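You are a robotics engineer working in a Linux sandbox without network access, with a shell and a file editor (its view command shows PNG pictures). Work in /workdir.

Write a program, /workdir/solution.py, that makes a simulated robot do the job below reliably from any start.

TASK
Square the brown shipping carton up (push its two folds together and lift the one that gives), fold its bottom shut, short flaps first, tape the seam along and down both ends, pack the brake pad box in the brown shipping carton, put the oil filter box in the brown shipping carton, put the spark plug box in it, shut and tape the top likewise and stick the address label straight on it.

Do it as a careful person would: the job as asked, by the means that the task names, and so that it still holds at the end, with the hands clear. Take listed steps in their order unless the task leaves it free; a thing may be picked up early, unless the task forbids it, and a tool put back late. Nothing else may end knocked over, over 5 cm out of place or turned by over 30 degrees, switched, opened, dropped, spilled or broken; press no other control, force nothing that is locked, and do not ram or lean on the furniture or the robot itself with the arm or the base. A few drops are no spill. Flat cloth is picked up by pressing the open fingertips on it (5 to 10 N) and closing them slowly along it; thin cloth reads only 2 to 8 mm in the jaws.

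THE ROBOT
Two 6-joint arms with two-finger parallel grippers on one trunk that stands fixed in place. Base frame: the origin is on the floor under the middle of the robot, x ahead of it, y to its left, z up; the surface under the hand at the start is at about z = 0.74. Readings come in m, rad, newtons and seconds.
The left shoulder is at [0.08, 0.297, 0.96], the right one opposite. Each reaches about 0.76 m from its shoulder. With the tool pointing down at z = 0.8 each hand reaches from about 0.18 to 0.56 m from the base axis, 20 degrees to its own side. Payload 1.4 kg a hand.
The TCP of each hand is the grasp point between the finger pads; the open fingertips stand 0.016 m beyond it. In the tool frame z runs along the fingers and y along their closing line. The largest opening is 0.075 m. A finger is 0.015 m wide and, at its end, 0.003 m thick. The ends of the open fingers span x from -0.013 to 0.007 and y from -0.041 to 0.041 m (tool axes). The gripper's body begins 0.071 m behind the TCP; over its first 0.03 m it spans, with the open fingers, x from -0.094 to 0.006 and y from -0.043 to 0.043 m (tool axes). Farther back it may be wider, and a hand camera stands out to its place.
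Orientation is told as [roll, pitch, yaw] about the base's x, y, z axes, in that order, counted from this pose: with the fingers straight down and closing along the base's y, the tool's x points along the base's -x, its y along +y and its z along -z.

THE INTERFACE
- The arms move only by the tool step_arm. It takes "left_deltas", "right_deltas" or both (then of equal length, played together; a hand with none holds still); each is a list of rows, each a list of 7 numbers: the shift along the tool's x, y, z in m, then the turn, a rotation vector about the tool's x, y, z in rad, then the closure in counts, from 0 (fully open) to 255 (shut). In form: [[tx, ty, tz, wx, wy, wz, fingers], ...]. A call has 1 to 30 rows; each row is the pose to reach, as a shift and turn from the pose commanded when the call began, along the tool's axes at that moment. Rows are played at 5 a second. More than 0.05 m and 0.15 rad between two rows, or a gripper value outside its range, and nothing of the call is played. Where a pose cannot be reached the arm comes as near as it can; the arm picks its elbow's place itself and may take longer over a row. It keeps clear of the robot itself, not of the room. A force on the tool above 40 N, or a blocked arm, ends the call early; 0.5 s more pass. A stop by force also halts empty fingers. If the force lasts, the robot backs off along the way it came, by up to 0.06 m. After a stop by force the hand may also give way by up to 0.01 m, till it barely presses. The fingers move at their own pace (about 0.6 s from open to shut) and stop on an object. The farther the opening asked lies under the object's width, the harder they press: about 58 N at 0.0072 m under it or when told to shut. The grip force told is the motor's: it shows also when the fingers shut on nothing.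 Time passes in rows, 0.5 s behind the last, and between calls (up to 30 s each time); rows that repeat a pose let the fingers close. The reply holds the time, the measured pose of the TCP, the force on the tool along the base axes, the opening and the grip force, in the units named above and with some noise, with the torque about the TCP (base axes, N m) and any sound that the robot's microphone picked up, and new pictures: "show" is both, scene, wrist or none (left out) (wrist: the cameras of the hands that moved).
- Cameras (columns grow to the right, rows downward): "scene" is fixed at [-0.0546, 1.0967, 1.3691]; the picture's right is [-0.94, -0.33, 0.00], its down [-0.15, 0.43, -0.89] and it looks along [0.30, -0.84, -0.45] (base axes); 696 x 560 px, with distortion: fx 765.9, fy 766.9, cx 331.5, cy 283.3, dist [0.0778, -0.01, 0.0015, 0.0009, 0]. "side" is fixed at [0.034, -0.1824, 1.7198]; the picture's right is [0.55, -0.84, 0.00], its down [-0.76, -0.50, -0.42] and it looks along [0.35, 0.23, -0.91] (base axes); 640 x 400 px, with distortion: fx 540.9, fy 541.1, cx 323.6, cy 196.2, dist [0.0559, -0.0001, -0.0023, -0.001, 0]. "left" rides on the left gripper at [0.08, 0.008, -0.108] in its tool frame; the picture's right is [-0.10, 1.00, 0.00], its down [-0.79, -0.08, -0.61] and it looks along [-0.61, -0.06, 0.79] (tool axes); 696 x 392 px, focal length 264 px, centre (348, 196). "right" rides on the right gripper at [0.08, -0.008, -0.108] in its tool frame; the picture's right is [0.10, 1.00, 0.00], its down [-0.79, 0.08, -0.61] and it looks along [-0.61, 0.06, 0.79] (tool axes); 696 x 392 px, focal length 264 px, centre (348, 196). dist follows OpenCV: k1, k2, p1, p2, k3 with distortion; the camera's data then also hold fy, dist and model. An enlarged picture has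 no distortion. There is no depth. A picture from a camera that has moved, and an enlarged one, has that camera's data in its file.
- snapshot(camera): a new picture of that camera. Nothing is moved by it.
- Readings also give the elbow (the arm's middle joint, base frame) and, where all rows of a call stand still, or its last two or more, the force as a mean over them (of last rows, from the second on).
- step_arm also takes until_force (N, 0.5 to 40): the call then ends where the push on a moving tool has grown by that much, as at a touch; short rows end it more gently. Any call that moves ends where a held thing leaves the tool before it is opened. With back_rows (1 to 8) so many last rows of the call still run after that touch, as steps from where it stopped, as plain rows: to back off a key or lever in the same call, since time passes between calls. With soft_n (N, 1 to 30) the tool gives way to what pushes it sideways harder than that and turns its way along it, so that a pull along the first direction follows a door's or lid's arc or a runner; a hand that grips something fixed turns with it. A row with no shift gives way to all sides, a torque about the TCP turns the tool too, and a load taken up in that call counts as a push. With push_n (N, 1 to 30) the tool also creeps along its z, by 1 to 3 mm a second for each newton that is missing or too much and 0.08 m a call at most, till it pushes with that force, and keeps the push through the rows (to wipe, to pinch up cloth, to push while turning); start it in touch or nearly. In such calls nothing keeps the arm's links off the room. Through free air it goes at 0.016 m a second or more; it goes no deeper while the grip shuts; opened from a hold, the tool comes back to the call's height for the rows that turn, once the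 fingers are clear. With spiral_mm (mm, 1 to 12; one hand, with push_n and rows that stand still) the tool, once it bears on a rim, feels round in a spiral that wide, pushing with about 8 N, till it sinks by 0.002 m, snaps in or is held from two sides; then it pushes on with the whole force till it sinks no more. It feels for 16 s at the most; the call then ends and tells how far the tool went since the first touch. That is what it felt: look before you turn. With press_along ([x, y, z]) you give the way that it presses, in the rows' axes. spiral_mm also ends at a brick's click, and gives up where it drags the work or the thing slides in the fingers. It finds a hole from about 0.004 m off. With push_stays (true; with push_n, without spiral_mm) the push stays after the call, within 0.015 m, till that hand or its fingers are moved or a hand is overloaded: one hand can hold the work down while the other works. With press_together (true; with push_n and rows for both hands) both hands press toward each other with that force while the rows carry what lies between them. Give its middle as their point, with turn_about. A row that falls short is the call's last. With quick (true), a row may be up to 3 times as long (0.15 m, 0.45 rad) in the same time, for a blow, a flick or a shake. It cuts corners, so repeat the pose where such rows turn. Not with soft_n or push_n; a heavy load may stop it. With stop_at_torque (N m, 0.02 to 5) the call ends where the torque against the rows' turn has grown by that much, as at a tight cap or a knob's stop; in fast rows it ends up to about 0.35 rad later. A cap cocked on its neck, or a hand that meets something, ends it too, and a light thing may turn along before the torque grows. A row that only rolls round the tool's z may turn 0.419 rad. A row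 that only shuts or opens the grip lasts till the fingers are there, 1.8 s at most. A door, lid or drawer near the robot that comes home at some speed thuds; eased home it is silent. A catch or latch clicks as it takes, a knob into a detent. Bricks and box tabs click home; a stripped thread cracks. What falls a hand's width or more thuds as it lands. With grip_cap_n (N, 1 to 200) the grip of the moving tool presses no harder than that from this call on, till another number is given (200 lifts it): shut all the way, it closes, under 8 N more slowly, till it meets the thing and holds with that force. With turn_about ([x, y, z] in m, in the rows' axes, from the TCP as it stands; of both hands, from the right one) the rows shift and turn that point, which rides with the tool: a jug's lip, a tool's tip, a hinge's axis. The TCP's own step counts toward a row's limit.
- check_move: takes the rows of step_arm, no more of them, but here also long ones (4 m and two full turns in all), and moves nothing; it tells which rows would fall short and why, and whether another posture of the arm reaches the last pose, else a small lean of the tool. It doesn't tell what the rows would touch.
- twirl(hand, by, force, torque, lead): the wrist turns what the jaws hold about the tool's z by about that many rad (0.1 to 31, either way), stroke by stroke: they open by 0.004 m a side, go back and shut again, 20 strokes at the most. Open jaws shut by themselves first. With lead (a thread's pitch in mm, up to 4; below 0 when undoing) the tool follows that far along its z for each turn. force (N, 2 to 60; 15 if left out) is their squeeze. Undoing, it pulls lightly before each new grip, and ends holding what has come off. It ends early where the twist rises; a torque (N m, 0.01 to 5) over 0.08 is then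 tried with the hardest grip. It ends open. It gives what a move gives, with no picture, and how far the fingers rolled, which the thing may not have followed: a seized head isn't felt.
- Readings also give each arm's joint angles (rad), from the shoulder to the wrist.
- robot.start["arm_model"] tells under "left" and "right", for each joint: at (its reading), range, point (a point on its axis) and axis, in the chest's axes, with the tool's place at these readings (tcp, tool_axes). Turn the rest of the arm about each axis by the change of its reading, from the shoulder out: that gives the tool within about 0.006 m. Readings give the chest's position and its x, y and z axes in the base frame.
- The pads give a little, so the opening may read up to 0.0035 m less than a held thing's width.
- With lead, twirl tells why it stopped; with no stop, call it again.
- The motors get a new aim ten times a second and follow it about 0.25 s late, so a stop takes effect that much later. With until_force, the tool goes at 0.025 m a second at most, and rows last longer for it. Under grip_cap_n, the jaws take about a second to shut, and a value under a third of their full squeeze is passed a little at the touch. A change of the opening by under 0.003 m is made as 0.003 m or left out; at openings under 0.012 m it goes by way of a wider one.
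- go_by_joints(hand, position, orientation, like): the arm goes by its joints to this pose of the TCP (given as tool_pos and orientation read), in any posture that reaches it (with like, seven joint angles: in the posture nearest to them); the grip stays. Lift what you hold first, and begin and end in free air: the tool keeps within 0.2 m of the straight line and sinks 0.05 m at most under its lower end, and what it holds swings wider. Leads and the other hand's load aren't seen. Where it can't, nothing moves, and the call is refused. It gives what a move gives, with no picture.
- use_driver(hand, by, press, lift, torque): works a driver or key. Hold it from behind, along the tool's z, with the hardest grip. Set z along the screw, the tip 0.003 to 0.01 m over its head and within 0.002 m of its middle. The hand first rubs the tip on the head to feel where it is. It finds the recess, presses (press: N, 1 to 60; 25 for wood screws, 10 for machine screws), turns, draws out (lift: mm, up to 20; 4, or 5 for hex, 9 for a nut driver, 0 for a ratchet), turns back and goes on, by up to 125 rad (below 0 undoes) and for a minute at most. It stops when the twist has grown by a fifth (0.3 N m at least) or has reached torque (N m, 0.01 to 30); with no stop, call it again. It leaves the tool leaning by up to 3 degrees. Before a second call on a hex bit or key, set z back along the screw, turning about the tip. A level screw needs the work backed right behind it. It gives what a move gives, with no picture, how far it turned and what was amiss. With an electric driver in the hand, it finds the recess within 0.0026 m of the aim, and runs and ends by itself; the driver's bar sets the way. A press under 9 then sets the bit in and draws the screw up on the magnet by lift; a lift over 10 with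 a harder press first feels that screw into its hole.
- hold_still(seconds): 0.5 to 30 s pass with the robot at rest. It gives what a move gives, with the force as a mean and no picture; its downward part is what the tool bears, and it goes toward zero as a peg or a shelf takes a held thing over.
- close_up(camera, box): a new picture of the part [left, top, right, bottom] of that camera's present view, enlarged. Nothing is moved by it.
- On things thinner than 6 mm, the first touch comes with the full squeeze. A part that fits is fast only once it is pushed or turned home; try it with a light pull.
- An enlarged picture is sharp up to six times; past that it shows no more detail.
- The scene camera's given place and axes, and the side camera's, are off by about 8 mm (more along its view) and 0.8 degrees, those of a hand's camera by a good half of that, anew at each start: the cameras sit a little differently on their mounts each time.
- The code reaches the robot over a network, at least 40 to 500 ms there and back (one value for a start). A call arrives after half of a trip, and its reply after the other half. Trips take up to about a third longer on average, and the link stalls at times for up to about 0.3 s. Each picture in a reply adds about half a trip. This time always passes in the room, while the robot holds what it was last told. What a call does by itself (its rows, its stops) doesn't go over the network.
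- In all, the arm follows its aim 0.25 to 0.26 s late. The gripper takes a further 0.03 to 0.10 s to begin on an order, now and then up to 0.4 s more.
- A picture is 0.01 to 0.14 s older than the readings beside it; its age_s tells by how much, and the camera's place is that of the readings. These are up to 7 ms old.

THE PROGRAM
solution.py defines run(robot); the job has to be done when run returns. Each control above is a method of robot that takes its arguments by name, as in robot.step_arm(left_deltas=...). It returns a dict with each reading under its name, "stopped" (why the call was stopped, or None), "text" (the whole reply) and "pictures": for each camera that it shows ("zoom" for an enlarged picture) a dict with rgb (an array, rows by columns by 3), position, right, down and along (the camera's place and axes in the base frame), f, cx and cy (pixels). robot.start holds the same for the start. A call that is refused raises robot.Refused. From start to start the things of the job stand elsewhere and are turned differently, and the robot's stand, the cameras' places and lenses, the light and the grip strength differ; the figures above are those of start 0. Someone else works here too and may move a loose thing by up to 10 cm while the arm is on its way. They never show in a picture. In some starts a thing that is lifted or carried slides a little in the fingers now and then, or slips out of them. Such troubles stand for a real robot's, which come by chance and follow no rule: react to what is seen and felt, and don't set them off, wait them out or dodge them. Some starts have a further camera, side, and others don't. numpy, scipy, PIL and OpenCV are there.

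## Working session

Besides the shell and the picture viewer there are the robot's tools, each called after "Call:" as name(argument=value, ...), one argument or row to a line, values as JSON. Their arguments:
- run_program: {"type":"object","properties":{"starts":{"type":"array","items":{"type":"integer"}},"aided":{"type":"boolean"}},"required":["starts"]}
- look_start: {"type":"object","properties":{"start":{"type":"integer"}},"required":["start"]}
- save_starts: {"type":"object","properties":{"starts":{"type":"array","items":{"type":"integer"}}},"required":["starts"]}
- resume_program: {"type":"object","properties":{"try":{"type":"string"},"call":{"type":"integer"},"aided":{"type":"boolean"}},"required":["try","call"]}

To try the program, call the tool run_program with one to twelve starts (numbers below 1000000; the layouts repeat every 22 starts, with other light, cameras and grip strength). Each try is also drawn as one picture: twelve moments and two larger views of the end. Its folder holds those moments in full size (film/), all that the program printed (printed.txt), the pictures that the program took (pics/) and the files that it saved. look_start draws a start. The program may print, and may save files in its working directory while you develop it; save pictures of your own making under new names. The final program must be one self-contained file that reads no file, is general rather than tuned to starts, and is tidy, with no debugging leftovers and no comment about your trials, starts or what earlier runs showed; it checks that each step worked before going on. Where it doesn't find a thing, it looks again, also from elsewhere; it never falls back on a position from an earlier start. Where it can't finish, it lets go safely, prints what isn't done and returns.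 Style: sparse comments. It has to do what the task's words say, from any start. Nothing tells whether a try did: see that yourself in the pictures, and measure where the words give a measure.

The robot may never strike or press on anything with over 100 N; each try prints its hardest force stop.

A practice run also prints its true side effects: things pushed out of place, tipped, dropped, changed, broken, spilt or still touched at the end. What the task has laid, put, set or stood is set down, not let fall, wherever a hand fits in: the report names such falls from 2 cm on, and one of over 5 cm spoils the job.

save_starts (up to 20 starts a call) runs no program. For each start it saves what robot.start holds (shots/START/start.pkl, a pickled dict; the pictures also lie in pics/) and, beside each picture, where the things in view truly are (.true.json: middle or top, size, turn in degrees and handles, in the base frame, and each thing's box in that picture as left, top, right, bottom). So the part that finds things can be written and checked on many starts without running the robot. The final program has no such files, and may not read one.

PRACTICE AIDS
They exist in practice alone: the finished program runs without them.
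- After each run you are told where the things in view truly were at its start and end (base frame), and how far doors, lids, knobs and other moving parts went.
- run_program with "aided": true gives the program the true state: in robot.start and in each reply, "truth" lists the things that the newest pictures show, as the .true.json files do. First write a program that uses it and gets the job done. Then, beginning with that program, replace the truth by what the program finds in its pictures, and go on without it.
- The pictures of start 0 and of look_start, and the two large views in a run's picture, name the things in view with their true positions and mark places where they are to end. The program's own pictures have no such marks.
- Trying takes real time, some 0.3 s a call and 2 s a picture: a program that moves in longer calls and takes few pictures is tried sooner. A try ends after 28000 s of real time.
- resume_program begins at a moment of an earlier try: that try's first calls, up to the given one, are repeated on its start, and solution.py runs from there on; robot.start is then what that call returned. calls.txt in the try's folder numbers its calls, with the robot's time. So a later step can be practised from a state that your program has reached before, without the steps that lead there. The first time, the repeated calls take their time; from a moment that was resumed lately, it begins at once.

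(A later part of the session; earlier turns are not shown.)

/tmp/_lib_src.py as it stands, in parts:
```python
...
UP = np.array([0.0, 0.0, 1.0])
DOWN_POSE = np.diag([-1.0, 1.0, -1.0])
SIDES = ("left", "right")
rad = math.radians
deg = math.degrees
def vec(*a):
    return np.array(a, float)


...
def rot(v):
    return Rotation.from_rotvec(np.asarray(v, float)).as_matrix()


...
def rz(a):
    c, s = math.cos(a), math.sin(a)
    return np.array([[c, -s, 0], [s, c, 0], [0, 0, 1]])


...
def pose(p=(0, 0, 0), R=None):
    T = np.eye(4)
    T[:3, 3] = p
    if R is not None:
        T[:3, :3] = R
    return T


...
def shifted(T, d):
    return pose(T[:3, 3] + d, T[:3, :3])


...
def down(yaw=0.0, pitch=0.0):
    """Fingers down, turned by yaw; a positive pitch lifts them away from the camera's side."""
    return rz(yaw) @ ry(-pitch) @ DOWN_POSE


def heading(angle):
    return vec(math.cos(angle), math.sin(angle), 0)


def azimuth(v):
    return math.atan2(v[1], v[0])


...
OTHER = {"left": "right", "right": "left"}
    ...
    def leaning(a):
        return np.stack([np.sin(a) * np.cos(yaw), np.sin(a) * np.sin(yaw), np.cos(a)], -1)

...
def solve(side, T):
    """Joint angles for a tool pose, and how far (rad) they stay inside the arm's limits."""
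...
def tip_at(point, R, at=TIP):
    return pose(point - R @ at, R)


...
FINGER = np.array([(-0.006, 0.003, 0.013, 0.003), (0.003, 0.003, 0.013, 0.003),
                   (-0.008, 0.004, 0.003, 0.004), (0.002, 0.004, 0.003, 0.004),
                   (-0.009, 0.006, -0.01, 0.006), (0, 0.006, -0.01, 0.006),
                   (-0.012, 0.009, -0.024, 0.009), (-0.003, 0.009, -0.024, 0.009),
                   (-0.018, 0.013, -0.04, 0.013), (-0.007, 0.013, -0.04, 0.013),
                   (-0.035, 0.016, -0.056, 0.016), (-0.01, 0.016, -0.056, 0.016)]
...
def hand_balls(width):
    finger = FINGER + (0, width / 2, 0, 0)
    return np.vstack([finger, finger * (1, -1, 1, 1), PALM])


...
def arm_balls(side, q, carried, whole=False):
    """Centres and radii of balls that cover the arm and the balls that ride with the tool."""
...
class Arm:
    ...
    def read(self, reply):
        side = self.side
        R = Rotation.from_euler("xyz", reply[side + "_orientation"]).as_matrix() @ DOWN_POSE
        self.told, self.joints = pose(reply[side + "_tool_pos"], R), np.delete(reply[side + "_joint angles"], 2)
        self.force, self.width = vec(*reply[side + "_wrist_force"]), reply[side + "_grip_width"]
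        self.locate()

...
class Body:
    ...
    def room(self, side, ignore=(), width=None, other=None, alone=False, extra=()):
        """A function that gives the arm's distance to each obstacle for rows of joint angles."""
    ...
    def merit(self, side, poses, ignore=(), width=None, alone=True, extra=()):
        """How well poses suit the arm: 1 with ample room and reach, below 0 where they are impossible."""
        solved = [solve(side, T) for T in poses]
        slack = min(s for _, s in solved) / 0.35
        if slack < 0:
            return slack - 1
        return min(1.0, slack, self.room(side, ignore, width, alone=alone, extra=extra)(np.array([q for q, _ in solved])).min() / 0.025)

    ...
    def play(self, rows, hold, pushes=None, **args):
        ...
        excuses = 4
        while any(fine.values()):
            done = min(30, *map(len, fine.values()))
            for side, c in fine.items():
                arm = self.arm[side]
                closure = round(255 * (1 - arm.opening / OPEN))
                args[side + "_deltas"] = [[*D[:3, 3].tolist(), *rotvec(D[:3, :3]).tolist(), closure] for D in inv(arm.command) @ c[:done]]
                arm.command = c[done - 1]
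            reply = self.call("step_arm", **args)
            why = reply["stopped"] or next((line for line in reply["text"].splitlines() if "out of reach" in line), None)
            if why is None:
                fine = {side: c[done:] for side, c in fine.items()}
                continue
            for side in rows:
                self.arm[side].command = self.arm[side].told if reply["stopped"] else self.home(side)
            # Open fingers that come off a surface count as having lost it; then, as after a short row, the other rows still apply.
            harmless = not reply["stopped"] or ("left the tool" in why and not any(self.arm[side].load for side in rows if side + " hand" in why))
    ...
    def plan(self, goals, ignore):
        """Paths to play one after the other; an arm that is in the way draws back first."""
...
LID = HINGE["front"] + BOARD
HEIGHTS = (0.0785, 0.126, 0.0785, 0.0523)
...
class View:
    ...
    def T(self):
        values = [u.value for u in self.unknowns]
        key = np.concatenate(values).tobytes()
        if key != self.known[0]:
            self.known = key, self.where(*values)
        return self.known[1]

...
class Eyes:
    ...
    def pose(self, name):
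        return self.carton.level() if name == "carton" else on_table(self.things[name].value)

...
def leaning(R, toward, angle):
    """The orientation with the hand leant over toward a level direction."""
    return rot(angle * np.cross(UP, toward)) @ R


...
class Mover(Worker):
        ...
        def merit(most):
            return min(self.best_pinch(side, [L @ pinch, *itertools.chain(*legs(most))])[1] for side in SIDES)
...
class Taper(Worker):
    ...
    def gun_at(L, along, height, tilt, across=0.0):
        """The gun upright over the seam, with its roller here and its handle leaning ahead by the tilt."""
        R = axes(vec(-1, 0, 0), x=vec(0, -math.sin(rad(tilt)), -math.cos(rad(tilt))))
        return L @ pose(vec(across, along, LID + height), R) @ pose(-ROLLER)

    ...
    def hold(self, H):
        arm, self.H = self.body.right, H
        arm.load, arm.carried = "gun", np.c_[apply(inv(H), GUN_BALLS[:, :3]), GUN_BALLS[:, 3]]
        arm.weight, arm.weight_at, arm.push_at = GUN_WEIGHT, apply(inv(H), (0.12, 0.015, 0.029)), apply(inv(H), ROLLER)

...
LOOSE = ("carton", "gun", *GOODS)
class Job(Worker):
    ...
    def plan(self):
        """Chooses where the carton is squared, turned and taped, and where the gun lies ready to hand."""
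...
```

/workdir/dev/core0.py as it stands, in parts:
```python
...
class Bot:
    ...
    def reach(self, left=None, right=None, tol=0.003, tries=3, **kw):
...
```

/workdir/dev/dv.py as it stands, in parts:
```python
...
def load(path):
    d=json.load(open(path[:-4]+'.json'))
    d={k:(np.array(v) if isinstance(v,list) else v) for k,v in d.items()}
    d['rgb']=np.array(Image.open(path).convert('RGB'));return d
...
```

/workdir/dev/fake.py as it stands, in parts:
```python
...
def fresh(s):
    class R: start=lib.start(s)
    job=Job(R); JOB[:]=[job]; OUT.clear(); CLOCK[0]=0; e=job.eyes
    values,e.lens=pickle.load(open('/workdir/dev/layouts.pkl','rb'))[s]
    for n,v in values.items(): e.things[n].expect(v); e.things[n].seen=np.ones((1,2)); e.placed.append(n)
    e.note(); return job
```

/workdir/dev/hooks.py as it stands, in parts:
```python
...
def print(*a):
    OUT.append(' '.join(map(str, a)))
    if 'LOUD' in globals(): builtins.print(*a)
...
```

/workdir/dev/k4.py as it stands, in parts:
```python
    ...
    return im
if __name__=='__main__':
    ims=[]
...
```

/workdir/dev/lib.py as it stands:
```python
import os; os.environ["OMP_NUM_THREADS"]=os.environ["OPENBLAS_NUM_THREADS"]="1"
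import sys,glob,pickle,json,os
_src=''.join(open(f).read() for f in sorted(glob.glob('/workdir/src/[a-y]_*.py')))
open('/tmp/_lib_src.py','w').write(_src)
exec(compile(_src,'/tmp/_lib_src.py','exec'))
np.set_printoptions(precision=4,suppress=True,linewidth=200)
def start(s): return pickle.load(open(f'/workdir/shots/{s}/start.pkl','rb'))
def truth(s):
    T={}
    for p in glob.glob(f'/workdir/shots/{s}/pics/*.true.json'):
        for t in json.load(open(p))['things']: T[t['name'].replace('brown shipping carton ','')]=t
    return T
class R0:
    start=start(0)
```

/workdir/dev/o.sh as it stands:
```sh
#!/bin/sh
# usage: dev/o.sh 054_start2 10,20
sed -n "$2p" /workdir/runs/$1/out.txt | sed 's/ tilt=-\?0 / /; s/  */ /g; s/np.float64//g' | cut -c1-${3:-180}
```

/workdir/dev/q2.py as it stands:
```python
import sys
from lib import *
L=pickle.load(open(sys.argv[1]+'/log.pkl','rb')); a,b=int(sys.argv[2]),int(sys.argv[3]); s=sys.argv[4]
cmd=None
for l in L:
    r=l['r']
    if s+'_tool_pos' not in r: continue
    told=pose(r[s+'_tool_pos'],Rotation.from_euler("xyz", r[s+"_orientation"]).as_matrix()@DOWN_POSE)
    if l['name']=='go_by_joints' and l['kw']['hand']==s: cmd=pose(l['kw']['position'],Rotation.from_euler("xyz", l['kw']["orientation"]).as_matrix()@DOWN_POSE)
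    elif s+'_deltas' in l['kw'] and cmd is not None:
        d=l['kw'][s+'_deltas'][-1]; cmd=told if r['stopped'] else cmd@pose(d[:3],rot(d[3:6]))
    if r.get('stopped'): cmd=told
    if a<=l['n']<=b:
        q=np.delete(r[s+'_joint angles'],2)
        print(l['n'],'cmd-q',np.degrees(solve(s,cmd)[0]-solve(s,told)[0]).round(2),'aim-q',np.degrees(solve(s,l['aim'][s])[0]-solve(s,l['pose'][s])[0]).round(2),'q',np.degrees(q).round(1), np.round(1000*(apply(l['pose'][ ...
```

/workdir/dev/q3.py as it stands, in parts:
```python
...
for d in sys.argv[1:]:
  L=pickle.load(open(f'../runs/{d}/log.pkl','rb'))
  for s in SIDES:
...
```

```bash
cd /workdir/dev; python3 - <<'E'
from lib import *
for d in sorted(glob.glob('../runs/05[35]_start*')):
    L=pickle.load(open(d+'/log.pkl','rb')); prev=None
    for l in L:
        r=l['r']
        if 'left_tool_pos' not in r: continue
        ev=None
        if l['name']=='go_by_joints' and l['n']>2: ev='joints',OTHER[l['kw']['hand']]
        elif r.get('stopped') and 'asked' not in r['stopped'] and len([s for s in SIDES if s+'_deltas' in l['kw']])==1: ev=r['stopped'][28:55],[s for s in SIDES if s+'_deltas' not in l['kw']][0]
        elif 'out of reach' in r['text'] and len([s for s in SIDES if s+'_deltas' in l['kw']])==1: ev='reach',[s for s in SIDES if s+'_deltas' not in l['kw']][0]
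        if ev:
            s=ev[1]
            if np.linalg.norm(prev[s+'_wrist_force'])>2: print(d[8:],l['n'],ev,prev[s+'_wrist_force'],r[s+'_wrist_force'])
        prev=r
E
```

```text
053_start14 177 ('): the force on the tool pa', 'left') [-4.5, -3.1, -0.4] [-0.5, 0.2, -0.7]
053_start14 180 ('joints', 'right') [-0.3, -0.6, -2.7] [0.3, 0.2, -2.7]
053_start14 306 ('joints', 'right') [-5.0, -3.5, -2.1] [-5.0, -4.7, -1.9]
053_start14 330 ('joints', 'left') [-7.1, 1.4, -1.4] [-3.5, 1.3, -0.1]
053_start14 332 ('joints', 'right') [-4.0, -4.1, -4.3] [-3.8, -2.8, -3.8]
053_start16 376 ('joints', 'left') [-8.8, -0.2, -1.5] [-8.3, 0.3, -1.6]
053_start16 378 ('joints', 'right') [-5.2, -3.0, -3.3] [-4.7, -2.7, -4.6]
053_start2 305 ('joints', 'left') [-8.2, -0.9, -1.7] [-7.3, 0.3, -1.7]
053_start2 307 ('joints', 'right') [-4.4, -3.9, -3.5] [-5.5, -3.0, -3.5]
053_start9 407 ('joints', 'left') [0.8, 0.4, 2.4] [0.0, 0.3, 2.1]
053_start9 409 ('joints', 'right') [7.2, 2.6, 0.7] [7.9, 2.8, 0.5]
053_start9 415 ('joints', 'left') [-3.7, 1.6, -2.7] [-2.2, 1.6, -3.4]
053_start9 417 ('joints', 'right') [8.5, 1.7, 1.0] [8.9, 2.2, 1.3]
053_start9 423 ('joints', 'left') [-3.8, 2.6, -5.2] [-3.7, 3.0, -3.8]
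053_start9 425 ('joints', 'right') [9.0, 2.9, 2.3] [8.9, 2.1, 2.4]
053_start9 431 ('joints', 'left') [4.2, -3.4, 3.0] [4.3, -2.9, 3.9]
053_start9 433 ('joints', 'right') [7.3, 3.6, 3.2] [6.7, 3.8, 3.6]
053_start9 441 ('joints', 'right') [6.2, 2.0, 2.6] [7.9, 1.7, 3.0]
055_start14 369 ('joints', 'left') [-0.3, 0.4, 14.3] [-1.2, 0.2, 14.2]
055_start14 374 ('joints', 'right') [1.8, 0.1, -8.4] [1.1, -0.4, -9.1]
055_start14 430 ('joints', 'left') [0.4, 0.0, 13.8] [0.8, 0.3, 13.9]
055_start14 433 ('joints', 'left') [-2.9, 0.5, 13.2] [-2.4, 0.4, 13.6]
055_start14 437 ('joints', 'left') [-3.4, -0.8, 12.4] [0.4, 0.5, 1.7]
055_start14 440 ('joints', 'left') [-0.2, -1.2, 4.7] [-0.8, -0.6, 4.7]
055_start14 441 ('joints', 'right') [-0.8, -0.8, -3.2] [-0.1, -0.3, -2.0]
055_start14 443 ('joints', 'left') [2.8, -1.3, 7.5] [1.7, -0.8, 6.8]
055_start14 444 ('joints', 'right') [-0.4, -0.7, -2.1] [-0.4, 0.0, -0.7]
055_start14 446 ('joints', 'left') [4.4, -1.8, 7.6] [3.8, -2.4, 7.3]
055_start14 447 ('joints', 'right') [-0.7, -1.3, -2.3] [-0.5, -0.5, -1.3]
055_start14 449 ('joints', 'left') [2.5, -1.4, 6.4] [2.1, -0.8, 6.2]
055_start14 450 ('joints', 'right') [-1.5, -0.7, -1.5] [-0.4, -0.6, -1.7]
055_start14 451 ('joints', 'left') [1.5, -0.2, 1.7] [0.8, 0.0, 1.8]
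055_start14 453 ('joints', 'right') [-2.5, -7.1, -10.4] [-2.5, -5.6, -10.9]
055_start14 507 ('joints', 'left') [-1.1, -0.3, 13.4] [-1.4, 0.3, 13.5]
055_start14 510 ('joints', 'left') [3.9, -1.1, 12.7] [2.7, -0.9, 11.3]
055_start14 517 ('joints', 'right') [-0.1, -1.0, -8.5] [1.6, -1.4, -7.5]
055_start14 523 ('joints', 'left') [-0.4, -0.3, -3.2] [-0.9, -0.1, -2.7]
055_start14 525 ('joints', 'right') [-1.6, -5.0, -8.8] [-1.9, -5.3, -9.9]
055_start16 658 ('joints', 'left') [8.9, 0.3, 5.2] [8.7, 1.2, 5.7]
055_start16 659 ('joints', 'right') [-0.7, -0.7, 2.4] [-1.0, -2.6, 1.9]
055_start16 661 ('joints', 'left') [9.7, -0.5, 4.0] [8.4, -1.7, 4.7]
055_start16 662 ('joints', 'right') [-0.8, -2.3, 2.3] [-0.7, -2.6, 2.2]
055_start16 664 ('joints', 'left') [7.2, 0.9, 3.1] [8.1, 1.8, 4.2]
055_start16 665 ('joints', 'right') [-0.6, -1.4, 1.3] [-1.1, -1.0, 0.9]
055_start16 667 ('joints', 'left') [10.1, 0.5, 3.8] [9.0, 0.5, 5.2]
055_start16 668 ('joints', 'right') [-1.3, -1.3, 2.0] [-1.3, -1.3, 2.1]
055_start16 672 ('joints', 'right') [0.0, 1.3, -3.1] [0.1, 1.9, -3.8]
055_start16 689 ('joints', 'right') [0.0, 1.5, -3.0] [-0.1, 1.1, -4.4]
055_start16 706 ('joints', 'right') [0.0, 2.1, -3.1] [0.7, 1.9, -2.8]
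055_start16 724 ('joints', 'left') [1.7, 6.9, 0.0] [0.5, 6.9, 0.3]
055_start16 725 ('joints', 'right') [-1.7, -0.9, 2.0] [-0.4, -0.9, 1.8]
055_start16 727 ('joints', 'left') [9.0, 1.5, 3.0] [9.7, 2.2, 4.0]
055_start16 728 ('joints', 'right') [-1.6, -0.9, 2.6] [0.3, -1.2, 2.9]
055_start16 730 ('joints', 'left') [4.4, 3.2, 2.2] [6.1, 1.3, 2.3]
055_start16 731 ('joints', 'right') [-0.3, -2.3, 1.1] [-0.5, -1.2, 0.2]
055_start16 733 ('joints', 'left') [5.3, 1.4, 1.6] [5.5, 1.7, 2.9]
055_start16 734 ('joints', 'right') [-1.2, -1.4, 2.3] [-1.1, -1.7, 2.1]
055_start16 736 ('joints', 'left') [5.7, 1.2, 1.7] [6.4, 1.0, 2.6]
055_start16 737 ('joints', 'right') [-0.8, -1.2, 2.7] [-1.5, -1.6, 2.6]
055_start16 739 ('joints', 'left') [8.6, 1.1, 1.4] [7.8, -0.2, 2.0]
055_start16 740 ('joints', 'right') [-1.2, -2.5, 2.1] [-0.7, -1.9, 2.9]
055_start16 742 ('joints', 'left') [8.0, -0.4, 1.5] [7.2, -1.1, 2.5]
055_start16 743 ('joints', 'right') [-1.6, -1.6, 2.1] [-0.9, -0.2, 1.7]
055_start16 745 ('joints', 'left') [5.8, 1.4, 1.8] [4.7, 2.5, 2.1]
055_start16 746 ('joints', 'right') [-0.2, -1.2, 2.7] [-1.1, -1.4, 2.0]
055_start2 258 ('joints', 'left') [2.7, 5.1, 6.0] [3.2, 5.4, 8.1]
055_start2 259 ('joints', 'right') [-0.7, -2.5, 2.4] [-1.0, -1.4, 3.3]
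055_start2 261 ('joints', 'left') [2.3, 6.1, 4.3] [1.7, 4.9, 6.7]
055_start2 262 ('joints', 'right') [-0.8, -1.5, 1.5] [-1.7, -2.0, 3.1]
055_start2 264 ('joints', 'left') [2.1, 5.2, 6.1] [-0.1, 6.4, 7.6]
055_start2 265 ('joints', 'right') [-0.5, -2.4, 2.8] [-0.6, -1.4, 2.0]
055_start2 269 ('joints', 'right') [1.1, 0.1, -2.1] [-0.7, -0.9, -3.4]
055_start2 511 ('joints', 'left') [0.8, 0.0, 22.2] [0.3, 0.3, 20.9]
055_start2 513 ('joints', 'right') [-1.6, -1.2, -2.9] [-1.2, -0.3, -2.9]
055_start20 282 ('joints', 'left') [2.7, 6.2, 6.6] [2.2, 5.0, 7.3]
055_start20 283 ('joints', 'right') [-0.4, -2.1, 2.5] [0.9, -1.0, 1.4]
055_start20 285 ('joints', 'left') [6.5, 2.3, 8.7] [6.4, 1.3, 9.0]
055_start20 286 ('joints', 'right') [-1.6, -1.9, 2.2] [-0.3, -1.1, 1.4]
055_start20 288 ('joints', 'left') [5.1, 3.5, 6.7] [4.3, 1.4, 9.1]
055_start20 289 ('joints', 'right') [-0.3, -2.2, 2.2] [-1.0, -1.1, 1.6]
055_start20 291 ('joints', 'left') [4.5, 3.5, 8.2] [4.8, 4.2, 8.9]
055_start20 292 ('joints', 'right') [-2.4, -2.0, 0.5] [-0.3, -1.9, 1.2]
055_start20 294 ('joints', 'left') [6.3, 2.1, 6.6] [4.0, 2.3, 8.5]
055_start20 295 ('joints', 'right') [-0.5, -2.4, 1.3] [-0.6, -2.1, 1.3]
055_start20 297 ('joints', 'left') [1.1, 6.4, 7.7] [1.8, 4.8, 8.8]
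055_start20 298 ('joints', 'right') [-1.4, -2.5, 0.8] [0.4, -1.0, 1.1]
055_start20 300 ('joints', 'left') [3.3, 4.1, 7.3] [3.0, 4.0, 8.2]
055_start20 301 ('joints', 'right') [-0.8, -1.8, 1.2] [-0.6, -1.5, 1.2]
055_start20 304 ('joints', 'right') [1.2, 1.4, -1.1] [2.0, 0.8, -1.2]
055_start20 322 ('joints', 'left') [2.7, 6.0, 2.5] [1.8, 5.0, 3.5]
055_start20 323 ('joints', 'right') [-0.8, -0.6, 1.9] [-0.5, -1.2, 0.4]
055_start20 325 ('joints', 'left') [2.0, 5.5, 4.1] [1.6, 5.9, 3.9]
055_start20 328 ('joints', 'left') [4.0, 4.1, 6.3] [2.7, 4.9, 5.9]
055_start20 329 ('joints', 'right') [-0.9, -1.6, 1.9] [-0.4, -1.6, 1.1]
055_start20 331 ('joints', 'left') [5.7, 2.1, 6.1] [5.8, 2.3, 7.1]
055_start20 334 ('joints', 'left') [6.9, 1.3, 6.3] [6.2, 1.1, 8.0]
055_start20 337 ('joints', 'left') [1.2, 5.8, 2.8] [0.4, 6.1, 3.5]
055_start20 338 ('joints', 'right') [0.0, 0.1, 3.0] [1.4, 0.0, 1.3]
055_start20 340 ('joints', 'left') [2.6, 3.5, 3.2] [2.8, 2.8, 4.9]
055_start20 344 ('joints', 'right') [4.4, 2.0, 1.6] [3.7, 2.0, 1.2]
055_start20 360 ('joints', 'left') [9.4, 0.5, 4.0] [8.0, 0.3, 4.5]
055_start20 361 ('joints', 'right') [-0.1, -2.4, 2.0] [-1.4, -1.1, 1.5]
055_start20 363 ('joints', 'left') [2.6, 5.1, 2.4] [2.5, 4.5, 2.1]
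055_start20 364 ('joints', 'right') [-0.9, -1.3, 2.0] [-0.5, -1.3, 3.0]
055_start20 366 ('joints', 'left') [4.4, 4.7, 2.6] [5.2, 3.4, 2.7]
055_start20 367 ('joints', 'right') [-2.1, -3.0, 1.4] [-1.8, -1.4, 2.5]
055_start20 371 ('joints', 'right') [-5.0, -2.8, -2.0] [-5.2, -1.7, -2.5]
055_start20 406 ('joints', 'left') [2.5, 5.2, 6.4] [3.7, 5.5, 5.6]
055_start20 407 ('joints', 'right') [-0.9, -2.5, 1.3] [-0.6, -0.9, 1.5]
055_start20 409 ('joints', 'left') [3.9, 3.3, 8.1] [3.9, 2.3, 7.4]
055_start20 410 ('joints', 'right') [-1.7, -2.0, 2.1] [-0.2, -1.1, 2.1]
055_start20 414 ('joints', 'right') [-4.0, -1.8, -2.9] [-4.2, -2.2, -3.2]
055_start20 420 ('joints', 'left') [-7.5, 5.2, -3.1] [-8.1, 6.1, -3.7]
055_start20 422 ('joints', 'right') [-5.1, -0.6, -4.5] [-3.9, -2.3, -3.7]
055_start5 507 ('joints', 'left') [-0.7, 0.3, -2.4] [-0.7, -0.4, -0.2]
055_start5 509 ('joints', 'right') [-2.8, 2.4, -3.8] [-3.7, 3.0, -2.8]
055_start5 666 ('joints', 'left') [1.8, 5.9, 6.6] [1.8, 6.6, 7.4]
055_start5 667 ('joints', 'right') [-1.2, -1.6, 1.8] [-0.9, -0.7, 0.9]
055_start5 669 ('joints', 'left') [2.7, 4.2, 3.5] [1.8, 4.2, 4.9]
055_start5 670 ('joints', 'right') [-1.6, -1.4, 2.3] [-0.3, -0.8, 1.2]
055_start6 288 ('joints', 'left') [5.0, -1.3, -1.9] [5.0, -2.1, -2.1]
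055_start6 290 ('joints', 'right') [0.0, 0.3, -2.7] [2.8, -1.4, -1.5]
```

```bash
cd /workdir/dev; cat > q4.py <<'E'
import sys
from lib import *
def commands(L):
    cmd={}
    for l in L:
        r=l['r']
        if 'left_tool_pos' not in r: continue
        want={}
        for s in SIDES:
            told=pose(r[s+'_tool_pos'],Rotation.from_euler("xyz", r[s+"_orientation"]).as_matrix()@DOWN_POSE)
            cmd.setdefault(s,told)
            if l['name']=='go_by_joints' and l['kw']['hand']==s: cmd[s]=pose(l['kw']['position'],Rotation.from_euler("xyz", l['kw']["orientation"]).as_matrix()@DOWN_POSE)
            elif s+'_deltas' in l['kw']:
                d=l['kw'][s+'_deltas'][-1]; cmd[s]=cmd[s]@pose(d[:3],rot(d[3:6]))
            want[s]=cmd[s]
            if r.get('stopped'): cmd[s]=told
        yield l,want
def apart(T,r):
    B=[arm_balls(s,solve(s,T[s])[0],hand_balls(r[s+'_grip_width']),True) for s in SIDES]
    D=np.linalg.norm(B[0][0][0][:,None]-B[1][0][0],axis=2)-B[0][1][:,None]-B[1][1]
    i,j=np.unravel_index(D.argmin(),D.shape); return round(D.min(),3),int(i),int(j)
if __name__=='__main__':
  for d in sys.argv[1:]:
    d,a,b=(d.split(':')+['0','9999'])[:3]
    L=pickle.load(open(f'../runs/{d}/log.pkl','rb'))
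    for l,want in commands(L):
        r=l['r']; m=[x for x in r['text'].split('\n') if 'out of reach' in x or 'blocked' in x or 'leant' in x]
        if int(a)<=l['n']<=int(b) and l['name']=='step_arm' and (m or apart(want,r)[0]<0.03): print(d,l['n'],'cmd',*apart(want,r),'is',*apart(l['pose'],r),'|'.join(re.sub(r'hand out of reach.*?\(|stopped in|; the comm.*','',x)[:70] for x in m))
E
python3 q4.py 055_start20:0:345 055_start14 055_start16:650:672; python3 -c "
from lib import *
print(len(FINGER),len(hand_balls(0)));print(hand_balls(0)[56:])"
```

```text
055_start20 280 cmd 0.022 57 0 is 0.06 65 32 
055_start20 281 cmd 0.013 40 21 is 0.055 65 32 right row 2: the arm would meet the other arm; short by 0.007 m and 0.
055_start20 284 cmd 0.013 40 21 is 0.054 65 32 left row 4: the arm would meet the other arm; short by 0.005 m and 0.0
055_start20 287 cmd 0.0 57 0 is 0.055 65 32 left row 2: the arm would meet the other arm; short by 0.015 m and 0.0|right row 2: the arm would meet the other arm; short by 0.009 m and 0.
055_start20 290 cmd 0.0 57 0 is 0.054 65 32 right row 3: the arm would meet the other arm; short by 0.009 m and 0.
055_start20 293 cmd 0.0 57 0 is 0.052 65 32 left row 3: the arm would meet the other arm; short by 0.007 m and 0.0
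055_start20 296 cmd 0.0 57 0 is 0.053 65 32 right row 3: the arm would meet the other arm; short by 0.007 m and 0.
055_start20 299 cmd 0.0 57 0 is 0.052 65 32 left row 3: the arm would meet the other arm; short by 0.008 m and 0.0
055_start20 321 cmd 0.008 40 20 is 0.052 65 32 left row 2: the arm would meet the other arm; short by 0.006 m and 0.0
055_start20 324 cmd 0.008 40 20 is 0.051 65 32 left row 4: the arm would meet the other arm; short by 0.003 m and 0.0
055_start20 327 cmd -0.007 40 21 is 0.05 65 32 left row 2: the arm would meet the other arm; short by 0.01 m and 0.03|right row 2: the arm would meet the other arm; short by 0.008 m and 0.
055_start20 330 cmd -0.007 40 21 is 0.052 58 12 right row 3: the arm would meet the other arm; short by 0.007 m and 0.
055_start20 333 cmd -0.007 40 21 is 0.052 58 12 right row 3: the arm would meet the other arm; short by 0.006 m and 0.
055_start20 336 cmd -0.007 40 21 is 0.049 58 12 left row 3: the arm would meet the other arm; short by 0.007 m and 0.0
055_start20 339 cmd -0.007 40 21 is 0.049 58 12 left row 3: the arm would meet the other arm; short by 0.007 m and 0.0
055_start14 295 cmd 0.025 44 1 is 0.059 58 13 
055_start14 296 cmd 0.015 44 0 is 0.048 58 13 
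055_start14 297 cmd 0.014 48 0 is 0.04 58 13 
055_start14 351 cmd 0.024 40 3 is 0.028 65 8 
055_start14 368 cmd 0.039 69 0 is 0.047 68 13 right row 5: the arm would meet the other arm; short by 0.009 m and 0.
055_start14 371 cmd 0.039 69 0 is 0.054 68 13  row 4 (left hand): the arm was blocked (arm near the other arm)
055_start14 380 cmd 0.307 20 13 is 0.292 20 13 the left forearm leant on something, up to 9 N
055_start14 412 cmd 0.029 40 5 is 0.033 65 8 
055_start14 429 cmd 0.048 69 1 is 0.056 70 0 right row 5: the arm would meet the other arm; short by 0.004 m and 0.
055_start14 432 cmd 0.048 69 1 is 0.057 70 0 right row 4: the arm would meet the other arm; short by 0.006 m and 0.
055_start14 435 cmd 0.07 68 1 is 0.056 68 13 the left forearm leant on something, up to 9 N
055_start14 436 cmd 0.062 68 1 is 0.056 68 13 right row 1: the arm would meet the other arm; short by 0.008 m and 0.|the left forearm leant on something, up to 9 N
055_start14 439 cmd 0.057 68 1 is 0.056 68 13 left row 2: the arm would meet the other arm; short by 0.007 m and 0.0
055_start14 442 cmd 0.062 68 1 is 0.055 68 13 right row 3: the arm would meet the other arm; short by 0.011 m and 0.
055_start14 445 cmd 0.062 68 1 is 0.055 68 13 right row 3: the arm would meet the other arm; short by 0.011 m and 0.
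055_start14 448 cmd 0.062 68 1 is 0.054 68 13 right row 3: the arm would meet the other arm; short by 0.011 m and 0.
055_start14 501 cmd 0.06 69 1 is 0.059 70 0 the left forearm leant on something, up to 5 N
055_start14 502 cmd 0.066 70 0 is 0.056 71 0 the left forearm leant on something, up to 6 N
055_start14 506 cmd 0.053 69 1 is 0.057 70 0 right row 4: the arm would meet the other arm; short by 0.003 m and 0.
055_start14 509 cmd 0.053 69 1 is 0.057 70 0 left row 4: the arm would meet the other arm; short by 0.016 m and 0.0|right row 4: the arm would meet the other arm; short by 0.008 m and 0.
055_start14 512 cmd 0.053 69 1 is 0.058 70 0 the left forearm leant on something, up to 5 N
055_start14 513 cmd 0.081 68 1 is 0.054 68 13 the left forearm leant on something, up to 10 N
055_start14 514 cmd 0.075 68 5 is 0.034 68 13 the left forearm leant on something, up to 19 N| row 6 (left hand): the arm was blocked
055_start16 656 cmd 0.011 40 20 is 0.062 58 12 
055_start16 657 cmd 0.005 40 20 is 0.057 67 13 right row 1: the arm would meet the other arm; short by 0.006 m and 0.
055_start16 660 cmd 0.005 40 20 is 0.052 58 12 left row 4: the arm would meet the other arm; short by 0.009 m and 0.0
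055_start16 663 cmd 0.005 40 20 is 0.052 58 12 left row 4: the arm would meet the other arm; short by 0.006 m and 0.0
055_start16 666 cmd 0.0 40 20 is 0.051 58 12 right row 1: the arm would meet the other arm; short by 0.008 m and 0.
055_start16 669 cmd 0.0 40 20 is 0.049 58 12  row 4 (left hand): the arm was blocked (hand on something outside)
20 65
[[-0.044  0.    -0.115  0.032]
 [-0.044  0.    -0.145  0.032]
 [-0.044  0.    -0.175  0.032]
 [-0.083  0.    -0.11   0.015]
 [ 0.087  0.    -0.117  0.025]
 [ 0.005  0.    -0.126  0.009]
 [ 0.025  0.    -0.126  0.009]
 [ 0.045  0.    -0.126  0.009]
 [ 0.065  0.    -0.126  0.009]]
```

```bash
cd /workdir; for s in 14 20 16 2 5; do grep -h "spot tap\|^anchor" runs/055_start$s/out.txt; done; sh dev/o.sh 055_start20 88,116 175
```

```text
spot tapi [ 0.42 -0.12] 40 [1.  0.6 1.  0.5 1.  1.  1.  1.  0.6 1.  0.7 0.8]
anchor 0.01013706058721385 [-0.604  -0.7198 -0.342 ]
anchor 0.09481642680212735 [-0.604  -0.7198 -0.342 ]
anchor 0.035814459673536345 [-0.604  -0.7198 -0.342 ]
spot tapi [ 0.44 -0.06] 55 [1.  1.  1.  1.  1.  1.  0.9 1.  1.  1.  1.  0.9]
spot tapi [ 0.42 -0.06] 45 [0.8 1.  1.  0.6 1.  1.  1.  0.9 0.7 1.  0.5 0.7]
anchor 0.7816358891170392 [-0.8138 -0.4698 -0.342 ]
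anchor 0.19158238815134762 [-0.8138 -0.4698 -0.342 ]
spot tapi [0.44 0.  ] 55 [1.  1.  1.  0.7 1.  1.  1.  1.  0.9 1.  1.  0.8]
anchor 0.3430405386295 [-0.8138 -0.4698 -0.342 ]
anchor 0.9122183795986166 [-0.8138 -0.4698 -0.342 ]
spot tapi [ 0.42 -0.1 ] 45 [1.  0.4 1.  1.  1.  1.  1.  0.7 1.  1.  0.5 0.5]
anchor 0.8454785407321288 [-0.8138 -0.4698 -0.342 ]
anchor 0.7936692721095718 [-0.8138 -0.4698 -0.342 ]
posture left [-0.47 -0.6 -0.64] 0.68
posture right [ 0.71 -0. -0.71] 0.7
see 23 #250 carton 0.86 0 0 -1 0 0 -1 0 0 0 0 1 -1 0 2s
#254 fold 14 f=6.5 r=0.065 give=-0.002 le=[1 2 4] re=[ 1 -1 -5]: th=87 fb=8 bb=16 lb=92 rb=90 c=[442 -57 867] yaw=56 turn=89 FL=[10 3 3] FR=[-8 -7 -1]
#255 fold 23 f=7.0 r=0.062 give=0.000 le=[1 3 2] re=[ 2 1 -4]: th=87 ft=3 fb=9 bb=26 lb=92 rb=90 c=[442 -57 866] yaw=56 turn=90 FL=[10 4 3] FR=[-6 -7 -1]
#256 fold 32 f=7.3 r=0.061 give=0.000 le=[0 2 3] re=[ 2 1 -4]: th=87 ft=3 fb=9 bb=35 lb=92 rb=90 c=[442 -57 866] yaw=56 turn=90 FL=[9 3 4] FR=[-8 -6 -1]
#257 fold 42 f=7.6 r=0.060 give=0.000 le=[0 2 2] re=[ 2 1 -3]: th=87 ft=2 fb=9 bb=46 lb=92 rb=90 c=[442 -57 866] yaw=56 turn=90 FL=[8 3 6] FR=[-8 -6 0]
#258 fold 50 f=8.1 r=0.059 give=0.001 le=[0 2 4] re=[ 2 1 -3]: th=87 ft=2 fb=9 bb=55 lb=92 rb=90 c=[442 -57 866] yaw=56 turn=90 FL=[6 3 5] FR=[-6 -6 -1]
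#259 fold 60 f=8.2 r=0.058 give=0.001 le=[0 1 2] re=[ 3 1 -3]: th=87 fb=9 bb=67 lb=92 rb=90 c=[442 -56 866] yaw=56 turn=90 FL=[3 3 6] FR=[-5 -5 -1]
#260 fold 85 f=5.8 r=0.069 give=0.004 le=[-15 -5 -11] re=[ 5 3 -1]: th=87 bt=6 fb=4 bb=90 lb=92 rb=90 c=[446 -51 866] yaw=56 turn=90 FL=[1 1 6] FR=[-4 -2 -2]
#262 flat le=[ 1 -1 3] re=[1 1 3]: th=87 bt=6 bb=90 lb=92 rb=90 c=[446 -51 866] yaw=56 turn=90 FL=[ 2 1 11] FR=[3 1 1]
#264 back le=[3 1 5] re=[1 1 0]: th=87 bb=52 lb=92 rb=90 c=[444 -55 866] yaw=56 turn=90 FL=[-6 2 -2] FR=[4 2 2]
see 24 #268 carton 0.93 -1 0 -1 1 0 -1 -2 0 0 -1 -1 -1 0 2s
MARK 08_fold 268 t 482.8
MARK 09_place 268 t 482.8
posture right [ 0.71 -0. -0.71] 0.7
posture left [ 0.23 -0.42 -0.88] 0.7
see 25 #275 carton 0.84 -1 0 0 0 0 -1 -2 0 0 0 -1 -1 0 2s
#280 fold 17 f=6.1 r=0.055 give=0.000 le=[ 1 -2 -1] re=[-2 -3 -6]: th=87 fb=15 bb=52 lb=92 rb=90 c=[446 -51 867] yaw=56 turn=91 FL=[3 6 6] FR=[-9 -8 0]
 msg 281 right hand out of reach, approached as far as the arm can: row 2 (row 2: the arm would meet the other arm; short by 0.007 m and 0.017 rad)
 msg 284 left hand out of reach, approached as far as the arm can: row 4 (row 4: the arm would meet the other arm; short by 0.005 m and 0.017 rad)
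#286 fold 13 f=8.8 r=0.044 give=0.010 le=[5 5 1] re=[-10 -10 -9]: th=87 fb=13 bb=52 lb=92 rb=90 c=[448 -48 868] yaw=56 turn=92 FL=[2 0 1] FR=[ 0 -1 1]
 msg 287 left hand out of reach, approached as far as the arm can: row 2 (row 2: the arm would meet the other arm; short by 0.015 m and 0.035 rad)
 msg 287 right hand out of reach, approached as far as the arm can: row 2 (row 2: the arm would meet the other arm; short by 0.009 m and 0.035 rad)
 msg 290 right hand out of reach, approached as far as the arm can: row 3 (row 3: the arm would meet the other arm; short by 0.009 m and 0.035 rad)
 msg 293 left hand out of reach, approached as far as the arm can: row 3 (row 3: the arm would meet the other arm; short by 0.007 m and 0.017 rad)
 msg 296 right hand out of reach, approached as far as the arm can: row 3 (row 3: the arm would meet the other arm; short by 0.007 m and 0.017 rad)
 msg 299 left hand out of reach, approached as far as the arm can: row 3 (row 3: the arm would meet the other arm; short by 0.008 m and 0.017 rad)
trying to fold a long flap: left hand out of reach, approached as far as the arm can: row 3 (row 3: the arm would meet the other arm; short by 0.008 m and 0.017 rad)
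```

```bash
cd /workdir/dev; cat k3.py; cat fake.py | head -90; sed -n 150,200p hooks.py; cat lay.py
```

```text
from fake import *
def one(s):
    job=fresh(s); t=time.time()
    try: job.run()
    except Exception as x: OUT.append('!! '+repr(x)+' '+str([f'{f.name}:{f.lineno}' for f in traceback.extract_tb(x.__traceback__)][1:]))
    open(f'/tmp/fake{s}.txt','w').write('\n'.join(OUT))
    return f'== {s} clock {CLOCK[0]:.0f} cpu {time.time()-t:.0f}\n'+''.join(l[:150]+'\n' for l in dict.fromkeys(OUT) if '!!' in l or 'no path' in l or 'trying' in l or 'Stopped' in l)
from multiprocessing import Pool
print(''.join(Pool(2).map(one,list(map(int,sys.argv[1:])) or range(22),1)))
"""Offline stand-in: arms follow their aims exactly, looks confirm what is expected."""
from lib import *
import lib, time
exec(open('/workdir/dev/hooks.py').read(), vars(lib))
from lib import *
print=builtins.print
CLOCK=[0.0]
def fake_call(self, name, **kw):
    COUNT[0]+=1; self.heard.append('rip')
    n=max([len(kw.get(s+'_deltas',[])) for s in SIDES]); CLOCK[0]+=n/5+0.8
    for a in self.arm.values():
        a.pose=a.aim.copy(); a.q=a.aim_q.copy(); a.width=a.width if a.load else a.opening
        if solve(a.side,a.aim)[1]<0 and not getattr(a,'warned',0)==COUNT[0]-1: lib.print('  !! unreachable',a.side,a.aim[:3,3],round(solve(a.side,a.aim)[1],2),[f.name for f in traceback.extract_stack()][-6:-3])
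        if solve(a.side,a.aim)[1]<0: a.warned=COUNT[0]
    return {'stopped':None,'pictures':{},'text':''}
Body.call=fake_call
def fake_touch(self, side, way, force=7):
    self.move(**{side: shifted(self.arm[side].aim, 0.55*way)}); return True
def fake_grip(self, side, opening, force=200):
    self.move(grip={side:opening}); a=self.arm[side]; e=JOB[0].eyes
    if opening==0: a.width=min([(np.linalg.norm(e.pose(n)[:3,3]-a.tip),GOODS[n][1] if n in GOODS else 0.02) for n in ('gun',*GOODS)])[1]
    return a.width
Body.touch,Body.grip=fake_touch,fake_grip
Worker.check=Job.check=Worker.gun_report=lambda job,tag:None
Worker.mark=Job.mark=lambda job,tag:(lib.print('MARK',tag),JOB[0].eyes.state())
Eyes.survey=Eyes.snap=lambda e:e.note()
Eyes.find=lambda e,n:True
Eyes.gun_in_hand=lambda e,H:H
Eyes.showing=lambda e,points,colour:np.ma.array(np.ones(len(points))*(colour!='white' or any(l.startswith('press') for l in OUT)),mask=np.zeros(len(points),bool))
Eyes.colours=lambda e,points:np.ma.array([np.zeros(np.shape(points))+(np.arange(7)<3)[:,None]])
def fresh(s):
    class R: start=lib.start(s)
    job=Job(R); JOB[:]=[job]; OUT.clear(); CLOCK[0]=0; e=job.eyes
    values,e.lens=pickle.load(open('/workdir/dev/layouts.pkl','rb'))[s]
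    for n,v in values.items(): e.things[n].expect(v); e.things[n].seen=np.ones((1,2)); e.placed.append(n)
    e.note(); return job
    a, b = unit(guess[:3, :3] @ vec(0.094, 0.0175, 0)), unit(g['centre'] - h)
    R = rot(np.cross(a, b)) @ guess[:3, :3]
    return pose(h - R @ vec(0, 0, 0.029), R)
def gun_report(taper, tag):
    if not TRUTH: return brief(taper, tag)
    b = taper.body; L = pose(true_carton(guess=taper.carton).T[:3, 3], taper.carton.level()[:3, :3]); G = b.right.pose @ inv(taper.H)
    at = lambda G: (1000 * (apply(inv(L), apply(G, ROLLER)) - (0, 0, 0.0543))).round().astype(int)
    brief(taper, f"{tag} read={at(G)} true={at(true_gun(G))}")
Worker.gun_report = gun_report
def save():
    pickle.dump(LOG, open('log.pkl', 'wb')); pickle.dump((SHOTS, SNAPS), open('snaps.pkl', 'wb')); open('out.txt', 'w').write('\n'.join(OUT) + '\n')
    builtins.print(MARKS[-1:], OUT[-1][-200:])
_paths = Body.paths
def paths(self, goals, ignore):
    t = time.time(); r = _paths(self, goals, ignore)
    if not r:
        names = [n for n in self.boxes if not n.startswith(tuple(ignore))] + ['other arm']
        for s, q in goals.items():
            d = self.room(s, ignore)(np.array([self.arm[s].aim_q, q]))
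            print(f"  no path {s} {time.time() - t:.1f}s start {names[d[0].argmin()]} {d[0].min():.3f} goal {names[d[1].argmin()]} {d[1].min():.3f} slack {min((q - LOW).min(), (HIGH - q).min()):.2f}")
    return r
Body.paths = paths
from lib import *
def survey(s):
    return pickle.load(open(glob.glob(f'/workdir/runs/03[34]_start{s}/shots.pkl')[0],'rb'))
def layout(s):
    T=survey(s)[-1]['truth']
    tp=lambda t:pose((*t['centre'][:2],TABLE),rz(rad(t['yaw'])))
    o={}
    o['F']=tp(T['label feeder'])@pose(R=rz(math.pi/2))
    g=T['red tape gun']; o['G']=pose((*g['handles'][0][:2],TABLE),rz(rad(g['yaw'])))
    for n in GOODS: o[n]=tp(T[n])
    o['T']=T
    return o
if __name__=='__main__':
    for s in range(22):
        o=layout(s); T=o['T']; f=lambda P:f"({P[0,3]:.2f},{P[1,3]:.2f},{deg(azimuth(P[:3,0])):3.0f})"
        c=T['brown shipping carton']
        print(s,'C',np.round(c['centre'][:2],2),round(c['yaw']+90),'F',f(o['F']),'G',f(o['G']),*[n[0]+f(o[n]) for n in GOODS],'L',np.round(T['leaflet']['centre'][:2],2) if 'leaflet' in T else None, round(T['leaflet']['yaw']+90) if 'leaflet' in T else None)
    print(list(T))
```

```bash
cd /workdir/dev; cat > q5.py <<'E'
from fake import *
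FAM=list(itertools.product((0.05,),(0.02,0.06,-0.02),(62,52,70),(30,10,50,70),(-90,-135,-45,0)))
A=[tip_at(vec(a,u,LID),leaning(down(rad(spin)),heading(rad(way)),rad(lean))) for a,u,lean,way,spin in FAM]
def one(s):
    job=fresh(s); job.plan(); body,t=job.body,job.taper; out=[]
    rng=np.random.default_rng(s)
    for k in range(6):
        L=shifted(job.tape_spot@pose((*rng.normal(0,0.012,2),0),rz(rng.normal(0,0.05))),HEIGHTS[1::2][k%2]*UP)
        t.hold(t.GRASP)
        way=[solve("right",t.gun_at(L,*row[:3])@t.H)[0] for row in (t.FAR_END[1],t.FAR_END[-1],t.CUT[-1])]
        Q=np.array([solve("left",L@a)[0] for a in A])
        clear=np.array([body.room("left",("",),0,q)(Q)[:,0] for q in way])
        m=np.array([body.merit('left',[shifted(L@a,0.03*UP)],LOOSE,0) for a in A])
        out.append((s,clear,m))
    return out,job.tape_spot
from multiprocessing import Pool
R=Pool(2).map(one,range(22),1)
pickle.dump((FAM,R),open('/tmp/q5.pkl','wb'))
old=[i for i,f in enumerate(FAM) if f[1]==0.02 and f[3]<70 and f[4]<0]
for out,S in R:
    M=[np.minimum((c.min(0)-0.025)/0.03,m) for _,c,m in out]
    k=np.argmin([m[old].max() for m in M]); j=old[np.argmax(M[k][old])]
    print(out[0][0],S[:2,3].round(2),round(deg(azimuth(S[:3,0]))),'old',np.round([m[old].max() for m in M],1),'new',np.round([m.max() for m in M],1),FAM[M[k].argmax()][1:],out[k][1][:,j].round(3),out[k][2][j].round(1))
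E
python3 q5.py
```

```text
0 [ 0.44 -0.08] 45 old [0.9 0.8 0.2 0.9 0.6 0.8] new [0.9 0.9 0.5 1.  0.9 0.9] (0.06, 70, 30, 0) [0.036 0.04  0.045] 0.2
1 [ 0.44 -0.06] 55 old [1. 1. 1. 1. 1. 1.] new [1. 1. 1. 1. 1. 1.] (0.02, 62, 30, -90) [0.07  0.069 0.07 ] 1.0
2 [0.44 0.  ] 55 old [0.6 1.  0.9 0.9 1.  0.9] new [0.9 1.  0.9 1.  1.  0.9] (0.06, 70, 30, 0) [0.049 0.05  0.043] 0.9
3 [ 0.44 -0.06] 55 old [1. 1. 1. 1. 1. 1.] new [1. 1. 1. 1. 1. 1.] (0.02, 70, 30, -90) [0.055 0.074 0.057] 1.0
4 [ 0.42 -0.04] 45 old [ 0.9  0.3 -0.   0.9 -0.1  0.5] new [0.9 0.7 0.2 0.9 0.1 0.9] (0.06, 70, 30, 0) [0.021 0.025 0.025] 0.1
5 [ 0.42 -0.1 ] 45 old [1.  0.9 1.  0.5 1.  0.9] new [1.  0.9 1.  0.7 1.  1. ] (0.06, 70, 30, 0) [0.045 0.039 0.041] 0.5
6 [ 0.48 -0.12] 45 old [-0.4  1.   0.7  0.2  0.7  1. ] new [0.1 1.  0.9 0.5 0.9 1. ] (0.06, 70, 50, -90) [0.021 0.014 0.021] 1.0
7 [ 0.44 -0.02] 55 old [0.9 1.  0.8 1.  1.  0.9] new [0.9 1.  0.9 1.  1.  0.9] (0.06, 70, 30, -45) [0.053 0.058 0.049] 0.9
8 [0.44 0.  ] 55 old [0.7 1.  1.  0.9 0.3 1. ] new [0.9 1.  1.  0.9 0.6 1. ] (0.06, 70, 30, 0) [0.041 0.045 0.034] 0.9
9 [ 0.44 -0.04] 55 old [0.9 1.  1.  1.  1.  1. ] new [1. 1. 1. 1. 1. 1.] (-0.02, 70, 30, 0) [0.056 0.057 0.052] 0.9
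10 [ 0.44 -0.06] 55 old [1. 1. 1. 1. 1. 1.] new [1. 1. 1. 1. 1. 1.] (0.02, 62, 30, -90) [0.068 0.069 0.066] 1.0
11 [ 0.46 -0.06] 50 old [1.  0.8 1.  1.  0.7 0.8] new [1.  0.9 1.  1.  0.9 0.9] (0.06, 70, 30, -45) [0.053 0.048 0.059] 0.7
12 [0.44 0.  ] 55 old [0.9 0.6 0.9 0.9 0.8 0.9] new [0.9 0.9 0.9 0.9 0.9 1. ] (0.06, 70, 30, 0) [0.052 0.058 0.042] 0.9
13 [ 0.44 -0.06] 55 old [1. 1. 1. 1. 1. 1.] new [1. 1. 1. 1. 1. 1.] (-0.02, 62, 30, 0) [0.056 0.058 0.06 ] 1.0
14 [ 0.42 -0.12] 40 old [-0.   1.   1.   0.4  0.5  0.7] new [0.4 1.  1.  0.8 0.7 0.9] (0.06, 70, 50, -90) [0.025 0.026 0.026] 1.0
15 [0.44 0.  ] 55 old [1.  1.  0.8 0.5 0.8 1. ] new [1.  1.  0.9 0.9 0.9 1. ] (0.06, 70, 30, 0) [0.049 0.058 0.04 ] 0.9
16 [ 0.42 -0.06] 45 old [0.9 0.2 0.1 0.4 0.7 0.5] new [0.9 0.8 0.3 0.8 0.9 0.9] (0.06, 70, 30, 0) [0.029 0.034 0.037] 0.2
17 [ 0.44 -0.06] 50 old [0.7 1.  1.  1.  1.  1. ] new [0.9 1.  1.  1.  1.  1. ] (0.06, 70, 30, 0) [0.054 0.045 0.048] 0.9
18 [ 0.44 -0.06] 50 old [1.  1.  1.  1.  1.  0.9] new [1.  1.  1.  1.  1.  0.9] (0.02, 70, 30, 0) [0.054 0.058 0.052] 0.9
19 [ 0.44 -0.06] 55 old [1. 1. 1. 1. 1. 1.] new [1. 1. 1. 1. 1. 1.] (0.02, 62, 30, -90) [0.076 0.069 0.076] 1.0
20 [ 0.44 -0.06] 55 old [1. 1. 1. 1. 1. 1.] new [1. 1. 1. 1. 1. 1.] (0.02, 62, 30, -90) [0.081 0.069 0.09 ] 1.0
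21 [0.44 0.  ] 55 old [0.  0.4 0.9 0.9 1.  0.9] new [0.3 0.9 0.9 1.  1.  1. ] (0.06, 70, 30, 0) [0.035 0.036 0.026] 0.9
```

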